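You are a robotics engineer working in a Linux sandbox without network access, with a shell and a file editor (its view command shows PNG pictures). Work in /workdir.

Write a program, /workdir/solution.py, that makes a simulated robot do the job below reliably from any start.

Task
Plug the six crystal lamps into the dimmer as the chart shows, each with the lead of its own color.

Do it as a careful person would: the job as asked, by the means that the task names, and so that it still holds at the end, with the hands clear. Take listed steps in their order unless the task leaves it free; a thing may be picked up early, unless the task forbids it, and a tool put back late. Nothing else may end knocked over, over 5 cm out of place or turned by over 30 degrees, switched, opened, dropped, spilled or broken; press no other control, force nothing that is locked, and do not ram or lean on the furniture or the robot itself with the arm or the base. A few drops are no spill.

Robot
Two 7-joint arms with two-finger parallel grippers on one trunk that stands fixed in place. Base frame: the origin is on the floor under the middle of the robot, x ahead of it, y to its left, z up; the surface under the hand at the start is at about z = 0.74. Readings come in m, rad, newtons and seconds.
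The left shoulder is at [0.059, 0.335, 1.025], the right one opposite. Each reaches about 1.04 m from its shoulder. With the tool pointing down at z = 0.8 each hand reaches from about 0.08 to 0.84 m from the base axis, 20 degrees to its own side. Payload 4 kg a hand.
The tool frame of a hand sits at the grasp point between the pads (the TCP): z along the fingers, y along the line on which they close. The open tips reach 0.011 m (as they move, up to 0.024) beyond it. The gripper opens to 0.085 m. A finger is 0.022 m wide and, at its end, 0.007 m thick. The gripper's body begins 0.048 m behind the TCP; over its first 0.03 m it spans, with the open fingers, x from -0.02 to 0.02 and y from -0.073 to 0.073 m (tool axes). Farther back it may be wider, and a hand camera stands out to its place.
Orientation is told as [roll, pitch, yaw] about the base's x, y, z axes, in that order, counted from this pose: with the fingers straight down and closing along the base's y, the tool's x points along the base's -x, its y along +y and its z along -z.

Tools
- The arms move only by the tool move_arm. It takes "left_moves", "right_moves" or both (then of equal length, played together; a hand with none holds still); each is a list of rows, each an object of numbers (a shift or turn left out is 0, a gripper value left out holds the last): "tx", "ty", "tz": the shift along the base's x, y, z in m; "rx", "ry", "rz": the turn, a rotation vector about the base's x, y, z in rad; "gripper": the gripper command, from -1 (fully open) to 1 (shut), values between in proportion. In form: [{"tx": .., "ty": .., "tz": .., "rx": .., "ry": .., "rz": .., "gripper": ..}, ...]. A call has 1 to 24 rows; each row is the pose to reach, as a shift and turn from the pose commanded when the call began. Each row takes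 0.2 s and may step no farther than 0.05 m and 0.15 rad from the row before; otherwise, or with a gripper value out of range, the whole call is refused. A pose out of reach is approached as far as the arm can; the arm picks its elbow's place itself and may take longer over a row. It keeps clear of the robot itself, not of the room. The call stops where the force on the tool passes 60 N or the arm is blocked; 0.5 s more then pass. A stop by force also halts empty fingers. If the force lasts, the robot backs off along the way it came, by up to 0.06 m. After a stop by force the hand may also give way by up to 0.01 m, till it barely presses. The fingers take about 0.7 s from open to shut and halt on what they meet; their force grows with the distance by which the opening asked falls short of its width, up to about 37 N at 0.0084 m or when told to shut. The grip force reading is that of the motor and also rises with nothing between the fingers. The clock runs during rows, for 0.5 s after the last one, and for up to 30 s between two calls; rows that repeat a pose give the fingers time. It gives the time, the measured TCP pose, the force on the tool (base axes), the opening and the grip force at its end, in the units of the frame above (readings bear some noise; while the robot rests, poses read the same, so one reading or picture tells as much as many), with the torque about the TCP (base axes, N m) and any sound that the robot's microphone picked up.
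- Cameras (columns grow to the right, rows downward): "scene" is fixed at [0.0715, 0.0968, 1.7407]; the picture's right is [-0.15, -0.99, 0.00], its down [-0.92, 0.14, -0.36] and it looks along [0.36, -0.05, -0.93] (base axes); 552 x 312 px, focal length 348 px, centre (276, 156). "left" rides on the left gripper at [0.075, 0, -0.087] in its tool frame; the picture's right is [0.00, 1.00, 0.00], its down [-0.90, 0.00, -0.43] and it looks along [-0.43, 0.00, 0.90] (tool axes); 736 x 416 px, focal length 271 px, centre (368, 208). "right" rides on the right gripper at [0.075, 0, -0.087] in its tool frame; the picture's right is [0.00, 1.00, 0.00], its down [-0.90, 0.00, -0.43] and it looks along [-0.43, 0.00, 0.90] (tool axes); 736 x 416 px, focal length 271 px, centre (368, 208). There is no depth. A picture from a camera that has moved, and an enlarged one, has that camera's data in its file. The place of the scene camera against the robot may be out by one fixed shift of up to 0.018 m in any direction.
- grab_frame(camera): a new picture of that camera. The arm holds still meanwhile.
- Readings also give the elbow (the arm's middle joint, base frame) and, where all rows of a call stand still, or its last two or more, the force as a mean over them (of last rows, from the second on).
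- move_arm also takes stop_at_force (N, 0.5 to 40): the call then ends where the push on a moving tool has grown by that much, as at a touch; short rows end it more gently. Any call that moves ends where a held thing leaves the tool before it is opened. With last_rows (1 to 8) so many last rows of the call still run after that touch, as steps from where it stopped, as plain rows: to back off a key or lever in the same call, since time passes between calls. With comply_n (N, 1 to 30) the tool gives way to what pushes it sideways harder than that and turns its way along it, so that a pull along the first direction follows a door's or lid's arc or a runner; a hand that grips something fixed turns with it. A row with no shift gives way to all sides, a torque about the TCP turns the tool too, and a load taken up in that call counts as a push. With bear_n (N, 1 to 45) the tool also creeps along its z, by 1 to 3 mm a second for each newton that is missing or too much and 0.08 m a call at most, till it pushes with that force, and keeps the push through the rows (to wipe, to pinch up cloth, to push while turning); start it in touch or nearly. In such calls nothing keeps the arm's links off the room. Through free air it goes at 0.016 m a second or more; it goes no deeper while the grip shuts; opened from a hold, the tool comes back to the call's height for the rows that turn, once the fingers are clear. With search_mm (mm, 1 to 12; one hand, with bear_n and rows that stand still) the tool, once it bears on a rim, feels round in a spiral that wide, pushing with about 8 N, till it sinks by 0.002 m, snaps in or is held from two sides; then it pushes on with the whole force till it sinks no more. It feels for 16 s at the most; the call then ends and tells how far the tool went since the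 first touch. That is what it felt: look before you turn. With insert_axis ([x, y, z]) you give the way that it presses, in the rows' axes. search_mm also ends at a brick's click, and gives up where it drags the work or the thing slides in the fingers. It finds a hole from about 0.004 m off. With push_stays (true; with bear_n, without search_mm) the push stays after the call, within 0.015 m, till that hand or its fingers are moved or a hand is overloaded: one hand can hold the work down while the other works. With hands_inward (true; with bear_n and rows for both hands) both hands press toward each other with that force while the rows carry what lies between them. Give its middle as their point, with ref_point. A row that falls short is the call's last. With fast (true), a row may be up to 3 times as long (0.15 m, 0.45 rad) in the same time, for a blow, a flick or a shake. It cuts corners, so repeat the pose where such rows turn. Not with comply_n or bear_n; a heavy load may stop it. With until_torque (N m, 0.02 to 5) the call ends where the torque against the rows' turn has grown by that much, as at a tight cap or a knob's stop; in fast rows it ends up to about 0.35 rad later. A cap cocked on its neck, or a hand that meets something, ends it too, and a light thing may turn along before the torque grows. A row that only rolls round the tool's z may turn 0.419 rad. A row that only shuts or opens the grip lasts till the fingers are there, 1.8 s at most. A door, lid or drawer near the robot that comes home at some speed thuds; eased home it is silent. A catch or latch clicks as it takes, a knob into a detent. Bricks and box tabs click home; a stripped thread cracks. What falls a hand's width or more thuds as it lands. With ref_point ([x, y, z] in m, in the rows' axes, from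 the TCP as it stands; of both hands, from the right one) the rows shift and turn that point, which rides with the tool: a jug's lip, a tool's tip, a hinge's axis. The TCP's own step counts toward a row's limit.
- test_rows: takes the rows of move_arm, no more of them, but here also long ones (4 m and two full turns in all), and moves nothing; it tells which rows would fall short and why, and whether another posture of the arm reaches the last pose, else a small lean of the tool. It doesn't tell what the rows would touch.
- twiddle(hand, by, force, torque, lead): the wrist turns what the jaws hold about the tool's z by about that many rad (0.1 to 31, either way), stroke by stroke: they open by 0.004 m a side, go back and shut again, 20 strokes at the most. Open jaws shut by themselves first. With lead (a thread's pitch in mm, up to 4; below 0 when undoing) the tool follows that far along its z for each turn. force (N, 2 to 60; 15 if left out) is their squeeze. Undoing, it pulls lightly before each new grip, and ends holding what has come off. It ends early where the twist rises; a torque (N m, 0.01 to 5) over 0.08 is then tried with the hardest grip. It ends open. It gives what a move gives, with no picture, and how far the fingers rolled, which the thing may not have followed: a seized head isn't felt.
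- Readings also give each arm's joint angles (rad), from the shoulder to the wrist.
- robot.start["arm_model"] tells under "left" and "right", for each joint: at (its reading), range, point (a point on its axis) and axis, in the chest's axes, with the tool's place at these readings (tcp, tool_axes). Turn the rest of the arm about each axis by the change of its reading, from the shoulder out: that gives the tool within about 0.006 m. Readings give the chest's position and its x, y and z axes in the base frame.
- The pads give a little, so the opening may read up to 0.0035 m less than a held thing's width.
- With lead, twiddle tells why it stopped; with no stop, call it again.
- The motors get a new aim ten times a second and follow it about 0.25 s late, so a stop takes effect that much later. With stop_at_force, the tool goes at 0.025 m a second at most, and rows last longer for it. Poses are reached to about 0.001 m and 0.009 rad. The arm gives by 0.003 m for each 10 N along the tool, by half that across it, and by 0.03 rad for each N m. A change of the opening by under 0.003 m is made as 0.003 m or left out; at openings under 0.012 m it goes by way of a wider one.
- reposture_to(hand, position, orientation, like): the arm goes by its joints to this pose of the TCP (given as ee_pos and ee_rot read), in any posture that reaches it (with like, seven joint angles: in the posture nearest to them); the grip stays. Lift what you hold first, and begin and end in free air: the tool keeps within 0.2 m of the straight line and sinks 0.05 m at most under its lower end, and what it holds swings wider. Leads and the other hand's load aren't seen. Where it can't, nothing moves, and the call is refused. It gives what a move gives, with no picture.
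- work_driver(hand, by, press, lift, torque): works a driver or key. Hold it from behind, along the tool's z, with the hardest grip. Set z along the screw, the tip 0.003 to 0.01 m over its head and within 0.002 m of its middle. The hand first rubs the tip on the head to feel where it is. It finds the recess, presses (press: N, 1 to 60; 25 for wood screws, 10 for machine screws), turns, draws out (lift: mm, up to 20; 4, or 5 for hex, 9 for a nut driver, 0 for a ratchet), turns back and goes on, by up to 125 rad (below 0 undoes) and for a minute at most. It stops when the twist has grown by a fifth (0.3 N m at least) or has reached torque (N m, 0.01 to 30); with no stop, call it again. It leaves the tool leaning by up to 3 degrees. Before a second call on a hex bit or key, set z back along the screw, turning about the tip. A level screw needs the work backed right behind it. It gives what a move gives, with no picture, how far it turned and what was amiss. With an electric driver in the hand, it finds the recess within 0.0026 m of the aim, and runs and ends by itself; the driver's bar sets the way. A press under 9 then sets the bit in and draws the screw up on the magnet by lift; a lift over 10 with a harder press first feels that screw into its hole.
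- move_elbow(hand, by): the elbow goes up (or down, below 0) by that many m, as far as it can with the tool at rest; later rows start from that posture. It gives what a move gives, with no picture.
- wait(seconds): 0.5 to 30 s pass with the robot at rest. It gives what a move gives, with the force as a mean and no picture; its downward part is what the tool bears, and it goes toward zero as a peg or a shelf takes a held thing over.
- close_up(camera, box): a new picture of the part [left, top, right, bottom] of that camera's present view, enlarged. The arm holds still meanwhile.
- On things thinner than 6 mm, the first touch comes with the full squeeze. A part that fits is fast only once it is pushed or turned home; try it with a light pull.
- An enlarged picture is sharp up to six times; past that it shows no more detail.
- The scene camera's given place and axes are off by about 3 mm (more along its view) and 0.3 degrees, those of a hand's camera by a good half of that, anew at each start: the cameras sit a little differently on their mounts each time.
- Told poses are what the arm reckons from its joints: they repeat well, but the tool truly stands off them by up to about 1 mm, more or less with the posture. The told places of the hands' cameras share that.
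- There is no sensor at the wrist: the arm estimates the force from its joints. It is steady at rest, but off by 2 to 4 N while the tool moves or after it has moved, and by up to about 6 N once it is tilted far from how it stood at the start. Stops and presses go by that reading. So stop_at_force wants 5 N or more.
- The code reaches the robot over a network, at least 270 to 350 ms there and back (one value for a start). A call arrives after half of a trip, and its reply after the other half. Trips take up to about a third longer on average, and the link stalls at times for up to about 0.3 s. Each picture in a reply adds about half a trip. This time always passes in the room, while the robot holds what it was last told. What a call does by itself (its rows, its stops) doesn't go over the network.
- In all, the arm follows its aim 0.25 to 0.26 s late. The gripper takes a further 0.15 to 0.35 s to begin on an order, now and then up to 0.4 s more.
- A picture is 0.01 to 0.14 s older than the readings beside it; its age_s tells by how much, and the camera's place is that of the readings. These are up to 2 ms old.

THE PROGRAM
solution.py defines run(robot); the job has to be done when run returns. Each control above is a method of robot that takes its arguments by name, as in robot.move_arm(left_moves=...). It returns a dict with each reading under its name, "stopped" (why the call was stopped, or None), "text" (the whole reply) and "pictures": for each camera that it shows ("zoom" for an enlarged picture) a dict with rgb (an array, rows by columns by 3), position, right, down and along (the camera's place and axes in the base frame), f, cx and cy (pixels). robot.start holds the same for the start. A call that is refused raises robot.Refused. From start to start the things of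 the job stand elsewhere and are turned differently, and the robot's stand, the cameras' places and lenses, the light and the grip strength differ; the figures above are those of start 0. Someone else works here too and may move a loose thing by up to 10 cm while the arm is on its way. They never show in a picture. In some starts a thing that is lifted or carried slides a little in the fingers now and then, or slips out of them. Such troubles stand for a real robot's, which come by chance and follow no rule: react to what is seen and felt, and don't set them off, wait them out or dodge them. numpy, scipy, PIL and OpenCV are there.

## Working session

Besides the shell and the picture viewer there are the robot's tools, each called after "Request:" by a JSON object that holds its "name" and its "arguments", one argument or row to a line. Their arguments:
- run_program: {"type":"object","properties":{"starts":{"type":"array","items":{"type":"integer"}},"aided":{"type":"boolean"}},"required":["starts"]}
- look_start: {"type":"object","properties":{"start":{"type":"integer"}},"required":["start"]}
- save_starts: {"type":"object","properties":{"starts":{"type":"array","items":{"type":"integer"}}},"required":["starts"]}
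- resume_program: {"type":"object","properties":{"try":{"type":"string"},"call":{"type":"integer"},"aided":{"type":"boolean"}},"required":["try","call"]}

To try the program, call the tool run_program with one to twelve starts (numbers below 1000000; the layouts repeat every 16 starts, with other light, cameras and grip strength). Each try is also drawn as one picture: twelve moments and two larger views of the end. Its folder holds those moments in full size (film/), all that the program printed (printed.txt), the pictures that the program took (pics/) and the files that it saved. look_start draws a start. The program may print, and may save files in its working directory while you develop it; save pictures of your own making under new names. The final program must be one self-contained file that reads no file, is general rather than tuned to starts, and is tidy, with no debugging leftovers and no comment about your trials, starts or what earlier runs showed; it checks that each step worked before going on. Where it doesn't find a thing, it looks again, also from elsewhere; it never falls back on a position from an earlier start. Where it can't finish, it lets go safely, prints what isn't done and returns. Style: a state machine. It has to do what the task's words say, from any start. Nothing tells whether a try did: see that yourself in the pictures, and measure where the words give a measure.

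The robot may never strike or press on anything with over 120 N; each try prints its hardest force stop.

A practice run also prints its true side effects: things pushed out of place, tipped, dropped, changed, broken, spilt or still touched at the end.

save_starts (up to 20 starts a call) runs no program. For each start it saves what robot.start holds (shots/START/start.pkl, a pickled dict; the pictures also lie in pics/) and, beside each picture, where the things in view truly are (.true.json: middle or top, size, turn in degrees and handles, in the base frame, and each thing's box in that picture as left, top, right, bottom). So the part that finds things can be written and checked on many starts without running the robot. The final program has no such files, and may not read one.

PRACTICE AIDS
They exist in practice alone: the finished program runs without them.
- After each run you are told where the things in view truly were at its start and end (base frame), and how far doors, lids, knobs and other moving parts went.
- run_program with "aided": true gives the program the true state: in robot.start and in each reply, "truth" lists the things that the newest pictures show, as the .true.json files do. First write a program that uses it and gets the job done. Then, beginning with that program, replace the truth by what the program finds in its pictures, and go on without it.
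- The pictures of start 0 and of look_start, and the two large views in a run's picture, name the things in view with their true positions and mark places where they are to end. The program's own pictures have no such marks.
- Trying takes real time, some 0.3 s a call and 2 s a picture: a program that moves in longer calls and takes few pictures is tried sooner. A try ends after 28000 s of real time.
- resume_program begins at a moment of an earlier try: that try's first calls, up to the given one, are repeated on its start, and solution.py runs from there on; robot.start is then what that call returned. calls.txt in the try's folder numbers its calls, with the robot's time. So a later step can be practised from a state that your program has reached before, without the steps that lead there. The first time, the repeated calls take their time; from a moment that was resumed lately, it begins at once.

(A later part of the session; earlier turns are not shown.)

View /workdir/v/a.png

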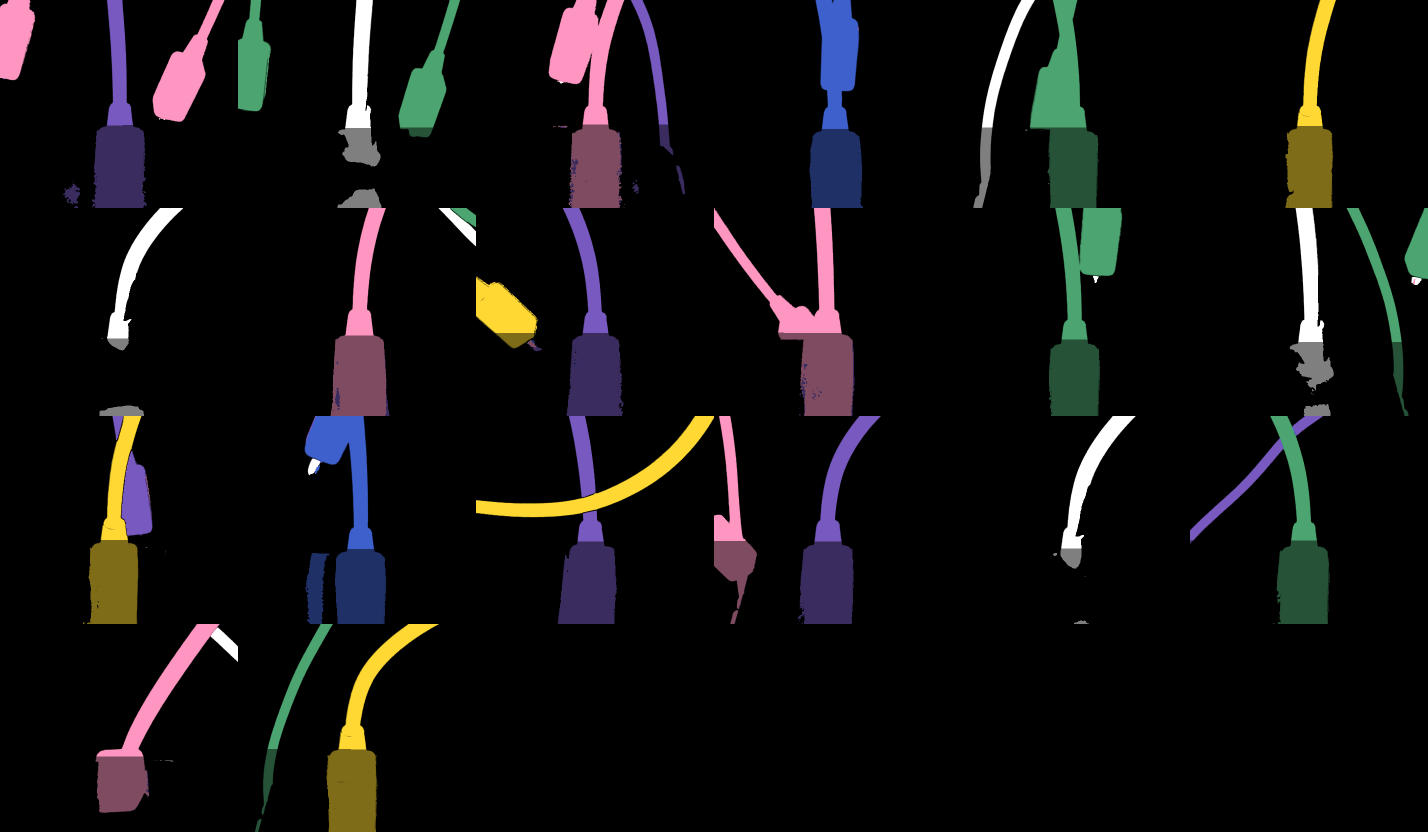

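```bash
cd /workdir && cat build.sh devwrap.py devrun.py && wc -l src/*.py && cat src/a_base.py src/b_rings.py
```

```text
#!/bin/bash
# build.sh [dev [extra.py]]
cd /workdir; cat src/*.py > solution.py
if [ "$1" = dev ]; then cat devwrap.py >> solution.py; cat ${2:-devrun.py} >> solution.py; fi
python3 -m py_compile solution.py

# ---------------- development only ----------------
import pickle as _pk, time as _tm
class _Log:
    def __init__(s,robot):
        s._r=robot; s.start=robot.start; s.Refused=robot.Refused; s.log=[]; s.truth=robot.start.get('truth'); s.tag=None; s.n=0
    def __getattr__(s,name):
        def call(**kw):
            r=getattr(s._r,name)(**kw); s.n+=1
            q={k:v for k,v in r.items() if k!='pictures'}
            q['pictures']={c:{k:(v if k!='rgb' else cv2.imencode('.png',v)[1].tobytes()) for k,v in p.items()} for c,p in r.get('pictures',{}).items()}
            s.truth=r.get('truth',s.truth); s.log.append((name,kw,q,s.tag)); return r
        return call
    def save(s): _pk.dump(s.log,open('log.pkl','wb'))
def run(robot):
    robot=_Log(robot); job=Job(robot)
    try: job.run()
    finally:
        robot.save(); _pk.dump(dict(wanted=job.wanted,F=job.face_x,mounts={h:a.mount for h,a in job.arms.items()}),open('cal.pkl','wb'))
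   74 src/a_base.py
   22 src/b_rings.py
  180 src/c_survey.py
  181 src/d_plugs.py
   94 src/e_arm.py
  183 src/f_job.py
  734 total
"""Plug six crystal lamps into a dimmer as the chart shows, each with the lead of its own colour."""
import itertools
from collections import Counter, namedtuple

import cv2
import numpy as np
from scipy.ndimage import map_coordinates
from scipy.optimize import least_squares, linear_sum_assignment
from scipy.spatial.transform import Rotation

HANDS = ("left", "right")
SIDE = {"left": 1.0, "right": -1.0}
X, Y, Z = np.eye(3)

TABLE_Z = 0.74
SOCKET_HEIGHT = 0.030
RING_RADIUS = 0.010

COLOURS = ("purple", "yellow", "green", "pink", "blue", "white")
PALETTE = np.array([[0.47, 0.35, 0.75], [1.0, 0.85, 0.2], [0.3, 0.65, 0.44],
                    [1.0, 0.59, 0.76], [0.24, 0.38, 0.8], [1.0, 1.0, 1.0]])


def orientation(pitch=0.0, yaw=0.0, roll=0.0):
    """The tool's axes as columns. With a pitch below zero the fingers point forward."""
    return Rotation.from_euler("xyz", [roll, pitch, yaw]).as_matrix() @ np.diag([-1.0, 1.0, -1.0])


def heading(yaw):
    return np.array([np.cos(yaw), np.sin(yaw), 0.0])


def wrap(angle):
    return (angle + np.pi) % (2 * np.pi) - np.pi


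class View:
    """A picture with its camera's pose, corrected by the error of the camera's mount."""

    def __init__(self, picture, mount=np.zeros(6)):
        self.picture = picture
        self.rgb = picture["rgb"]
        told = np.column_stack([picture["right"], picture["down"], picture["along"]])
        self.origin = np.asarray(picture["position"]) + told @ mount[:3]
        self.axes = told @ Rotation.from_rotvec(mount[3:]).as_matrix()
        self.f = picture["f"]
        self.centre = np.array([picture["cx"], picture["cy"]]) - 0.5

    def project(self, points):
        local = (np.asarray(points) - self.origin) @ self.axes
        return self.centre + self.f * local[..., :2] / np.maximum(local[..., 2:], 1e-3)

    def rays(self):
        """The unit direction of every pixel."""
        rows, columns = np.indices(self.rgb.shape[:2])
        local = np.dstack([columns - self.centre[0], rows - self.centre[1], np.full(rows.shape, self.f)])
        rays = local @ self.axes.T
        return rays / np.linalg.norm(rays, axis=2, keepdims=True)

    def rectify(self, corner, across, down, size):
        """The picture laid on a plane, and where it is valid. One pixel steps by across or down."""
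        columns, rows = np.meshgrid(np.arange(size[0]), np.arange(size[1]))
        uv = self.project(corner + columns[..., None] * across + rows[..., None] * down).astype(np.float32)
        valid = ((uv >= 0) & (uv <= np.array(self.rgb.shape[1::-1]) - 1)).all(axis=-1)
        image = cv2.remap(self.rgb, uv[..., 0], uv[..., 1], cv2.INTER_LINEAR)
        return image.astype(np.float32), valid

    def shows(self, points):
        uv = self.project(points)
        return ((uv >= 0) & (uv <= np.array(self.rgb.shape[1::-1]) - 1)).all(axis=-1)

    def clear_of_fingers(self, points):
        """Which points lie in that part of the picture which the fingers never cover."""
        return self.shows(points) & (self.project(points)[..., 1] - self.centre[1] < 0.07 * self.f)


def ring_peaks(view, face_x, socket_z, reach):
    """Matches of a socket's light ring on the plane x = face_x, within reach of that height: (match, point)."""
    step, half = 0.0008, 16
    radius = np.hypot(*np.mgrid[-half:half + 1, -half:half + 1]) * step
    template = cv2.GaussianBlur(((radius > 0.0038) & (radius < RING_RADIUS)).astype(np.float32), (0, 0), 1.0)
    margin = half + int(reach / step)
    corner = np.array([face_x, -0.6, socket_z - margin * step])
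    image, valid = view.rectify(corner, Y * step, Z * step, (1500, 2 * margin + 1))
    match = cv2.matchTemplate(image[..., 2].copy(), template, cv2.TM_CCOEFF_NORMED)
    whole = cv2.erode(valid.astype(np.uint8), np.ones(template.shape, np.uint8))[half:-half, half:-half]
    match[whole == 0] = 0
    rows, columns = np.nonzero((match > 0.7) & (match == cv2.dilate(match, np.ones((21, 21), np.uint8))))
    return [(match[r, c], corner + ((c + half) * Y + (r + half) * Z) * step) for r, c in zip(rows, columns)]


def face_distance(view, socket_z):
    """How far ahead the row of sockets stands, or None."""
    distances = np.arange(0.40, 0.72, 0.003)
    scores = [sum(match - 0.65 for match, _ in ring_peaks(view, x, socket_z, 0.001)) for x in distances]
    return distances[np.argmax(scores)] if max(scores) > 0.5 else None
```

```bash
cd /workdir && cat src/c_survey.py
```

```text
def ring_pixel(view, point):
    """Where the middle of the ring near that point lies in the picture, from its outer edge; None if it is covered."""
    blue = view.rgb[..., 2].astype(np.float32)
    angles = np.linspace(0, 2 * np.pi, 48, endpoint=False)
    radii = np.arange(0.0065, 0.0135, 0.0001)
    spokes = np.outer(np.cos(angles), Y) + np.outer(np.sin(angles), Z)
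    basis = np.column_stack([np.ones_like(angles), spokes[:, 1:]])
    for _ in range(3):
        uv = view.project(point + radii[None, :, None] * spokes[:, None])
        profile = map_coordinates(blue, [uv[..., 1], uv[..., 0]], order=1, mode="nearest")
        fall = -np.gradient(cv2.GaussianBlur(profile, (15, 1), 3), axis=1)
        weight = np.clip(fall - 0.5 * fall.max(axis=1, keepdims=True), 1e-9, None)
        edge = weight @ radii / weight.sum(axis=1)
        circle = np.linalg.lstsq(basis, edge, rcond=None)[0]
        point = point + circle[1] * Y + circle[2] * Z
    return view.project(point) if np.std(edge - basis @ circle) < 0.0004 else None


def locate_sockets(pictures, face_x):
    """From pictures of the row, given as (hand, picture): its sockets from left to right, and the mounts' errors."""
    socket_z = TABLE_Z + SOCKET_HEIGHT
    sightings = []
    for hand, picture in pictures:
        view = View(picture)
        for match, point in ring_peaks(view, face_x, socket_z, 0.012):
            pixel = ring_pixel(view, point) if match > 0.85 else None
            if pixel is not None:
                sightings.append((point[1], hand, picture, pixel))
    sightings.sort(key=lambda sighting: -sighting[0])
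    groups = []
    for sighting in sightings:
        if not groups or groups[-1][-1][0] - sighting[0] > 0.010:
            groups.append([])
        groups[-1].append(sighting)
    if len(groups) != 2 * len(COLOURS):
        return None

    def unpack(values):
        x, slant, z = values[12:15]
        return np.array([[x + slant * y, y, z] for y in values[15:]]), dict(zip(HANDS, values[:12].reshape(2, 6)))

    def misses(values):
        sockets, mounts = unpack(values)
        pixels = [View(picture, mounts[hand]).project(socket) - pixel
                  for socket, group in zip(sockets, groups) for _, hand, picture, pixel in group]
        return np.concatenate([np.ravel(pixels), values[:12] * 80, np.full(12, values[14] - socket_z) * 800])

    guess = np.concatenate([np.zeros(12), [face_x, 0, socket_z], [np.median([s[0] for s in g]) for g in groups]])
    fit = least_squares(misses, guess, x_scale=0.001, loss="soft_l1", f_scale=0.4)
    return unpack(fit.x) if np.median(np.abs(fit.fun)) < 0.6 else None


def split_row(sockets):
    """The dimmer's ports are the closest run of sockets. The others belong to the lamps."""
    count = len(COLOURS)
    first = min(range(len(sockets) - count + 1), key=lambda i: sockets[i, 1] - sockets[i + count - 1, 1])
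    return sockets[first:first + count], np.concatenate([sockets[:first], sockets[first + count:]])


def tint(rgb):
    """Colours, given as parts of white, as two log ratios of hue and a lightly weighted brightness."""
    red, green, blue = np.moveaxis(np.log(np.asarray(rgb) + 0.08), -1, 0)
    return np.stack([red - green, blue - green, 0.2 * (red + green + blue)], axis=-1)


def pair_up(cost, margin):
    """The cheapest pairing of rows with columns, or None unless every other is dearer by the margin."""
    rows, columns = linear_sum_assignment(cost)
    for row, column in zip(rows, columns):
        barred = cost.copy()
        barred[row, column] = 1e6
        if barred[linear_sum_assignment(barred)].sum() < cost[rows, columns].sum() + margin:
            return None
    return columns


def name_colours(samples):
    """The names of six sampled colours, each name used once; None if that isn't clear."""
    cost = np.linalg.norm(tint(samples)[:, None] - tint(PALETTE)[None], axis=-1)
    order = pair_up(cost, 0.2)
    return None if order is None else [COLOURS[i] for i in order]


def deepest_colour(image, white):
    """The colour of the most colourful fifth of an image, as parts of white."""
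    pixels = image.reshape(-1, 3) / np.maximum(white, 1)
    return np.median(pixels[np.argsort(np.ptp(pixels, axis=1))[-len(pixels) // 5:]], axis=0)


def lamp_colours(views, lamps):
    """Each lamp's colour, from the label above its socket against the socket's light ring."""
    samples = []
    for socket in lamps:
        seen = []
        for view in views:
            if view.clear_of_fingers(socket + np.array([[0, -0.02, 0.028], [0, 0.02, 0.028], [0, 0, -0.01]])).all():
                label, _ = view.rectify(socket + [0, -0.02, 0.0155], Y * 0.0005, Z * 0.0005, (81, 28))
                ring, _ = view.rectify(socket + [0, -0.002, 0.006], Y * 0.001, Z * 0.001, (5, 3))
                seen.append(deepest_colour(label, np.median(ring, axis=(0, 1))))
        if not seen:
            return None
        samples.append(np.median(seen, axis=0))
    return name_colours(samples)


def glyph(grey):
    """The light digit in an upright grey image, brought to a standard place, size and slant; None if there is none."""
    low, high = np.percentile(grey, [15, 97])
    level = np.clip((grey - low) / max(high - low, 1.0), 0, 1)
    count, labels, stats, _ = cv2.connectedComponentsWithStats((level > 0.5).astype(np.uint8))
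    if count < 2:
        return None
    largest = labels == 1 + np.argmax(stats[1:, cv2.CC_STAT_AREA])
    level = (level * cv2.dilate(largest.astype(np.uint8), np.ones((5, 5), np.uint8))).astype(np.float32)
    moments = cv2.moments(level)
    middle = np.array([moments["m10"], moments["m01"]]) / moments["m00"]
    spread = np.array([[moments["mu20"], moments["mu11"]], [moments["mu11"], moments["mu02"]]]) / moments["m00"]
    scale = np.linalg.cholesky(spread[::-1, ::-1] + 0.1 * np.eye(2))[::-1, ::-1] / 7
    shape = cv2.warpAffine(level, np.column_stack([scale, middle - scale @ [16, 16]]), (33, 33),
                           flags=cv2.INTER_LINEAR | cv2.WARP_INVERSE_MAP)
    shape = cv2.GaussianBlur(shape, (0, 0), 1.2).ravel()
    return (shape - shape.mean()) / np.linalg.norm(shape - shape.mean())


def port_digits(view, ports):
    """The digit that is printed above each port."""
    step = 0.0004
    return [glyph(view.rectify(port + [0, 0.013, 0.0355], -Y * step, -Z * step, (65, 58))[0].mean(axis=2))
            for port in ports]


def chart_badges(rgb):
    """The chart's column of dark number badges, each as its middle and its half sides (right and down)."""
    bright = cv2.GaussianBlur(rgb.max(axis=2), (0, 0), 0.6)
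    for part, gap in itertools.product((0.5, 0.42, 0.58, 0.35, 0.65), (19, 25, 13)):
        dark = (bright < part * np.percentile(bright, 95)).astype(np.uint8)
        solid = cv2.morphologyEx(dark, cv2.MORPH_OPEN, np.ones((4, 4), np.uint8))
        solid = cv2.morphologyEx(solid, cv2.MORPH_CLOSE, np.ones((1, gap), np.uint8))
        solid = cv2.morphologyEx(solid, cv2.MORPH_OPEN, np.ones((3, 11), np.uint8))
        badges = []
        for outline in cv2.findContours(solid, cv2.RETR_LIST, cv2.CHAIN_APPROX_NONE)[0]:
            area = cv2.contourArea(cv2.convexHull(outline))
            if not 300 < area < 6000:
                continue
            corners = cv2.boxPoints(cv2.minAreaRect(outline))
            right, down = sorted(np.diff(corners[:3], axis=0) / 2, key=lambda half: -abs(half[0]))
            wide, high = np.linalg.norm(right), np.linalg.norm(down)
            if area > 3.2 * wide * high and 1.0 < wide / high < 2.0 and cv2.contourArea(outline) > 0.7 * area:
                badges.append((corners.mean(axis=0), right * np.sign(right[0]), down * np.sign(down[1])))
        for middle, right, down in badges:
            column = [badge for badge in badges if abs(np.linalg.norm(badge[1]) / np.linalg.norm(right) - 1) < 0.25
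                      and abs((badge[0] - middle) @ right) < 2 * right @ right]
            if len(column) == len(COLOURS):
                return column
    return []


def read_chart(view, digits):
    """For each colour, the index of the port whose digit the chart shows beside that colour's bar; or None."""
    upright = np.ascontiguousarray(view.rgb[::-1, ::-1])
    badges = chart_badges(upright)
    if not badges or any(digit is None for digit in digits):
        return None

    def cut(badge, across, down):
        middle, right, below = badge
        grid = (middle + across[None, :, None] * right + down[:, None, None] * below).astype(np.float32)
        return cv2.remap(upright, grid[..., 0], grid[..., 1], cv2.INTER_LINEAR).astype(np.float32)

    shown, bars = [], []
    for badge in badges:
        shown.append(glyph(cut(badge, np.linspace(-0.7, 0.7, 52), np.linspace(-0.85, 0.85, 48)).mean(axis=2)))
        beside = cut(badge, np.linspace(-3.0, -1.4, 12), np.linspace(-0.9, 0.9, 30)).reshape(-1, 3)
        bars.append(deepest_colour(beside, np.percentile(beside, 75, axis=0)))
    if any(digit is None for digit in shown):
        return None
    colours, ports = name_colours(bars), pair_up(1 - np.array(shown) @ np.array(digits).T, 0.08)
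    return None if colours is None or ports is None else dict(zip(colours, ports))
```

```bash
cd /workdir && cat src/d_plugs.py src/e_arm.py
```

```text
Plug = namedtuple("Plug", "misfit colour centre yaw")

# A plug's body, boot and the start of its cord, each as a box: how far ahead its middle lies, and its half sides.
BODY_HALF = np.array([0.013, 0.0065, 0.0065])
PLUG_PARTS = ((0.0, BODY_HALF), (-0.018, np.array([0.005, 0.003, 0.003])),
              (-0.027, np.array([0.005, 0.0018, 0.0018])))
PLUG_REACH = 0.023
CORD_LENGTH = 0.38
LYING_Z = TABLE_Z + BODY_HALF[2]
# How things look against the wood of the table (see shade): lit, in glare, in shadow, and blurred with the wood.
SHADES = {
    "purple": ((0.2, 1.1, -0.08), (0.08, 0.8, -0.02), (0.02, 0.6, 0.0), (0.2, 0.75, -0.5), (0.08, 0.45, -0.12)),
    "yellow": ((0.0, -1.1, 0.0), (-0.1, -0.5, 0.05), (0.05, -1.3, -0.3), (0.0, -0.4, -0.05)),
    "green": ((-0.9, -0.08, -0.1), (-0.7, -0.28, -0.55), (-0.4, -0.04, -0.05)),
    "pink": ((0.35, 0.5, 0.15), (0.12, 0.45, 0.15), (-0.03, 0.4, 0.12), (0.3, 0.45, -0.05), (0.52, 0.32, -0.33),
             (0.15, 0.25, 0.07)),
    "blue": ((-0.38, 0.75, -0.08), (-0.5, 0.9, -0.3), (-0.45, 0.75, -0.55), (-0.25, 0.45, -0.15)),
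    "white": ((-0.16, 0.3, 0.3), (-0.17, 0.27, 0.12), (-0.1, 0.2, 0.14)),
    "metal": ((-0.15, 0.28, -0.12), (-0.15, 0.28, -0.35), (-0.15, 0.3, -0.7), (-0.1, 0.2, -1.1)),
    "wood": ((0.0, 0.0, 0.12), (0.0, 0.0, -0.03), (0.0, 0.0, -0.2), (0.03, -0.05, -0.45), (0.1, -0.1, -0.8)),
}


def shade(rgb):
    """Picture colours as two log ratios of hue and half the log brightness."""
    red, green, blue = np.moveaxis(np.log(rgb.astype(np.float32) + 8), -1, 0)
    return np.stack([red - green, blue - green, (red + green + blue) / 6], axis=-1)


def weighted_blur(image, weight, sigma):
    total = cv2.GaussianBlur(weight, (0, 0), sigma)[..., None]
    return cv2.GaussianBlur(image * weight[..., None], (0, 0), sigma) / (total + 0.01)


def box_gap(origin, rays, half):
    """How far each ray from that origin passes outside a box around zero; below zero where it hits the box."""
    size = np.abs(rays)
    reach = np.roll(half, 1) * np.roll(size, -1, axis=1) + np.roll(half, -1) * np.roll(size, 1, axis=1)
    return ((np.abs(np.cross(origin, rays)) - reach) / np.sqrt(1.000001 - size ** 2)).max(axis=1)


def plug_axes(yaw, droop=0.0):
    return Rotation.from_euler("yz", [droop, yaw]).as_matrix()


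def patch(centre, yaw, along, across, step=0.001):
    """A level grid of points. It spans the two ranges along and across that heading, counted from the centre."""
    ahead, aside = np.meshgrid(np.arange(*along, step), np.arange(*across, step), indexing="ij")
    return centre + ahead[..., None] * heading(yaw) + aside[..., None] * heading(yaw + np.pi / 2)


class LeadView(View):
    """A view in which every pixel knows the lead colour that it is nearest to, and how strongly it shows it."""

    def __init__(self, picture, mount, face_x):
        super().__init__(picture, mount)
        self.face_x = face_x
        self.directions = self.rays()
        depth = (TABLE_Z - self.origin[2]) / np.minimum(self.directions[..., 2], -1e-3)
        spots = self.origin + depth[..., None] * self.directions
        table = (spots[..., 0] > 0.2) & (spots[..., 0] < face_x) & (np.abs(spots[..., 1]) < 0.5)
        table &= self.clear_of_fingers(spots)
        seen = shade(cv2.GaussianBlur(self.rgb, (0, 0), 0.6))
        seen -= np.median(seen[table] if table.any() else seen.reshape(-1, 3), axis=0)
        bare = table & (np.linalg.norm(seen[..., :2], axis=2) < 0.12)
        seen -= cv2.resize(weighted_blur(seen[::4, ::4], bare[::4, ::4].astype(np.float32), 5), bare.shape[::-1])
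        core = weighted_blur(seen, 1e5 * np.square(np.square(seen[..., :2]).sum(axis=2)), 1.0)
        kinds = np.array([i for i, shades in enumerate(SHADES.values()) for _ in shades])
        known = np.concatenate(list(SHADES.values())).astype(np.float32)
        self.label = kinds[np.argmax(core @ known.T - 0.5 * np.square(known).sum(axis=1), axis=2)]
        part = (seen * core)[..., :2].sum(axis=2) / (np.square(core[..., :2]).sum(axis=2) + 1e-6)
        self.strength = np.clip(2 * part - 0.6, 0, 1) * (self.label < len(COLOURS))

    def share(self, colour):
        """How much of each pixel is of that colour, and how much of another lead's."""
        own = self.label == COLOURS.index(colour)
        return self.strength * own, self.strength * ~own

    def sample(self, image, points):
        uv = self.project(points)
        return map_coordinates(image, [uv[..., 1], uv[..., 0]], order=1)

    def outline(self, colour, centre, counted=True):
        """A function that compares a plug's outline, at a pose near that centre, with the counted pixels.

        It gives the miss of each pixel and a misfit for the whole, which is near 0.1 for a plug that is there.
        """
        own, other = self.share(colour)
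        offset = centre - self.origin
        distance = np.linalg.norm(offset)
        near = (self.directions @ (offset / distance) > np.cos(0.034 / distance)) & counted
        rays, own, open_to_view = self.directions[near], own[near], 1 - other[near]
        softness = max(0.0005, 0.6 * distance / self.f)

        def compare(position, axes):
            origin, local = (self.origin - position) @ axes, rays @ axes
            gap = np.min([box_gap(origin - ahead * X, local, half) for ahead, half in PLUG_PARTS], axis=0)
            model = 0.5 - 0.5 * np.tanh(gap / (2 * softness))
            weight = open_to_view * (gap < 0.004)
            visible = model @ weight
            misfit = np.square(model - own) @ weight / visible if visible > 0.3 * model.sum() else 1.0
            return (model - own) * open_to_view, misfit
        return compare

    def slide_fit(self, colour, centre, axes, shifts, counted=True):
        """Which of those shifts along its own axis suits a plug near that pose best: (misfit, shift)."""
        compare = self.outline(colour, centre, counted)
        fits = [(*compare(centre + shift * axes[:, 0], axes), shift) for shift in shifts]
        return min(fits, key=lambda fit: np.square(fit[0]).sum())[1:]

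    def plugs(self, colour):
        """The plugs of that colour that seem to lie on the table, the best fit first."""
        step = 0.0015
        grid = patch(LYING_Z * Z, 0.0, (0.24, self.face_x - 0.006), (-0.6, 0.55), step)
        thick = cv2.GaussianBlur(self.sample(self.share(colour)[0], grid), (0, 0), 0.005 / step)
        peaks = (thick > 0.42) & (thick == cv2.dilate(thick, np.ones((11, 11), np.uint8)))
        found = [self.fit_plug(colour, centre) for centre in grid[peaks][np.argsort(-thick[peaks])[:8]]
                 if self.shows(centre + 0.022 * np.array([X, Y, -X, -Y])).all()]
        return sorted((plug for plug in found if plug.misfit < 0.4), key=lambda plug: plug.misfit)

    def fit_plug(self, colour, centre):
        compare = self.outline(colour, centre)

        def misses(pose):
            return compare(np.array([pose[0], pose[1], LYING_Z]), plug_axes(pose[2]))[0]

        rough = min(np.arange(12) * np.pi / 12, key=lambda yaw: np.square(misses([*centre[:2], yaw])).sum())
        fit = min((least_squares(misses, [*centre[:2], yaw], x_scale=[0.001, 0.001, 0.07], max_nfev=12)
                   for yaw in (rough, rough - np.pi)), key=lambda result: result.cost)
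        centre, yaw = np.array([*fit.x[:2], LYING_Z]), wrap(fit.x[2])
        return Plug(compare(centre, plug_axes(yaw))[1], colour, centre, yaw)


class Surroundings:
    """What a view shows around one lying plug: the run of its cord, and everything else that is in the way."""

    def __init__(self, view, plug):
        self.view, self.plug = view, plug
        self.own, other = view.share(plug.colour)
        self.cord = self.trace_cord(other)
        axes = plug_axes(plug.yaw)
        origin, rays = (view.origin - plug.centre) @ axes, view.directions.reshape(-1, 3) @ axes
        itself = (box_gap(origin, rays, BODY_HALF + [0.011, 0.002, 0.002]) < 0).reshape(other.shape).astype(np.uint8)
        barrel = (box_gap(origin - 0.019 * X, rays, np.array([0.006, 0.004, 0.003])) < 0).reshape(other.shape)
        for point, _ in self.cord:
            radius = 0.005 * view.f / np.linalg.norm(point - view.origin)
            cv2.circle(itself, tuple(view.project(point).round().astype(int).tolist()), int(radius) + 1, 1, -1)
        glint = barrel & (view.label == COLOURS.index("white"))
        self.obstacles = (other + self.own * (1 - itself)) * ~glint

    def trace_cord(self, other, step=0.004):
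        """Points along the cord from the boot on, each with the heading that leads from there to the plug."""
        point, yaw = self.plug.centre - PLUG_REACH * heading(self.plug.yaw), self.plug.yaw
        image = self.own + 0.4 * other
        cord = []
        for _ in range(40):
            turns = np.linspace(-0.5, 0.5, 21)
            ways = -np.array([heading(yaw + turn) for turn in turns])
            found = sum(self.view.sample(image, point + length * ways) for length in (step, 2 * step, 3 * step)) / 3
            weights = np.exp(12 * (found - 0.3 * turns ** 2))
            if found.max() < 0.3:
                break
            yaw += turns @ weights / weights.sum()
            point = point - step * heading(yaw)
            point[2] = max(point[2] - 0.0004, TABLE_Z + 0.002)
            cord.append((point, yaw))
        return cord

    def area(self, centre, yaw, along, across):
        """How much of that patch is taken up by obstacles, in square metres. Near the row, cords may hang above it."""
        grid = patch(centre * [1, 1, 0] + TABLE_Z * Z, yaw, along, across)
        hanging = np.clip(0.035 - 0.25 * (self.view.face_x - grid[..., :1]), 0.010, 0.028)
        taken = [self.view.sample(self.obstacles, grid + height * Z) for height in (0.003, 0.5 * hanging, hanging)]
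        return 1e-6 * max(level.sum() for level in taken)

    def covered(self, along):
        """Whether a cord lies over that stretch of the plug."""
        grid = patch(self.plug.centre + BODY_HALF[2] * Z, self.plug.yaw, along, (-0.004, 0.0045))
        return self.view.sample(self.obstacles, grid).sum() > 8


class Trouble(Exception):
    """A move did not get where it was meant to."""


class Arm:
    """One arm with its gripper and its camera."""

    # Postures to keep near: the left elbow is tucked in, for it would otherwise swing out into the room.
    POSTURE = {"left": [0.9, 0.5, 0.7, 2.2, 1.8, -0.3, 0.9], "right": [-0.8, 0.6, -1.2, 1.6, 0.6, 1.4, 2.6]}

    def __init__(self, robot, hand, sounds):
        self.robot, self.hand, self.side, self.sounds = robot, hand, SIDE[hand], sounds
        self.reply = robot.start
        self.mount = np.zeros(6)

    def call(self, control, **arguments):
        try:
            self.reply = getattr(self.robot, control)(**arguments)
        except self.robot.Refused as refusal:
            raise Trouble(str(refusal)) from refusal
        self.listen(self.reply)

    def listen(self, reply):
        self.sounds.extend(sound for sound in ("pop", "snap") if sound in str(reply.get("heard")))

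    def read(self, name):
        return np.array(self.reply[f"{self.hand}_{name}"])

    @property
    def position(self):
        return self.read("ee_pos")

    @property
    def axes(self):
        roll, pitch, yaw = self.read("ee_rot")
        return orientation(pitch, yaw, roll)

    def rows(self, rows, **options):
        self.call("move_arm", **{f"{self.hand}_moves": rows}, **options)

    def glide(self, position, axes=None, grip=None, step=0.045, **options):
        """Goes straight to a pose, and tells whether it got there."""
        axes = self.axes if axes is None else axes
        shift, turn = position - self.position, Rotation.from_matrix(axes @ self.axes.T).as_rotvec()
        count = min(int(max(np.linalg.norm(shift) / step, np.linalg.norm(turn) / 0.14)) + 1, 24)
        rows = [dict(zip(("tx", "ty", "tz", "rx", "ry", "rz"), (np.append(shift, turn) * (i + 1) / count).tolist()))
                for i in range(count)]
        if grip is not None:
            rows[0]["gripper"] = grip
        self.rows(rows, **options)
        return not self.reply["stopped"] and self.is_at(position, axes, 0.005)

    def is_at(self, position, axes, tolerance):
        turn = Rotation.from_matrix(axes @ self.axes.T).magnitude()
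        return np.linalg.norm(position - self.position) < tolerance and turn < 12 * tolerance

    def move(self, position, axes=None, grip=None, tolerance=0.005, **options):
        """Goes to a pose in free air."""
        axes = self.axes if axes is None else axes
        for _ in range(3):
            self.glide(position, axes, grip, **options)
            if self.reply["stopped"]:
                raise Trouble(f"the {self.hand} arm was stopped")
            if self.is_at(position, axes, tolerance):
                return
        if not self.is_at(position, axes, 0.005):
            raise Trouble(f"the {self.hand} arm can't reach {np.round(position, 2)}")

    def rise(self, height):
        if self.position[2] < height - 0.005:
            self.glide(np.append(self.position[:2], height))

    def grip(self, value):
        self.rows([{"gripper": value}])
        return float(self.read("finger_gap"))

    def mend_posture(self):
        """Brings the arm back to its posture where it has left it."""
        joints = self.read("joint angles")
        if joints[5] * self.POSTURE[self.hand][5] < 0 and abs(joints[5]) > 0.6 or self.read("elbow")[1] > 0.44:
            position, pitch = np.array([0.42, 0.2 * self.side, 0.92]), -0.45
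            self.move(position, orientation(pitch))
            self.call("reposture_to", hand=self.hand, position=position.tolist(), orientation=[0.0, pitch, 0.0],
                      like=self.POSTURE[self.hand])

    def picture(self, box=None):
        if box is None:
            reply = self.robot.grab_frame(camera=self.hand)
        else:
            reply = self.robot.close_up(camera=self.hand, box=[int(edge) for edge in box])
        self.listen(reply)
        return reply["pictures"][self.hand if box is None else "zoom"]
```

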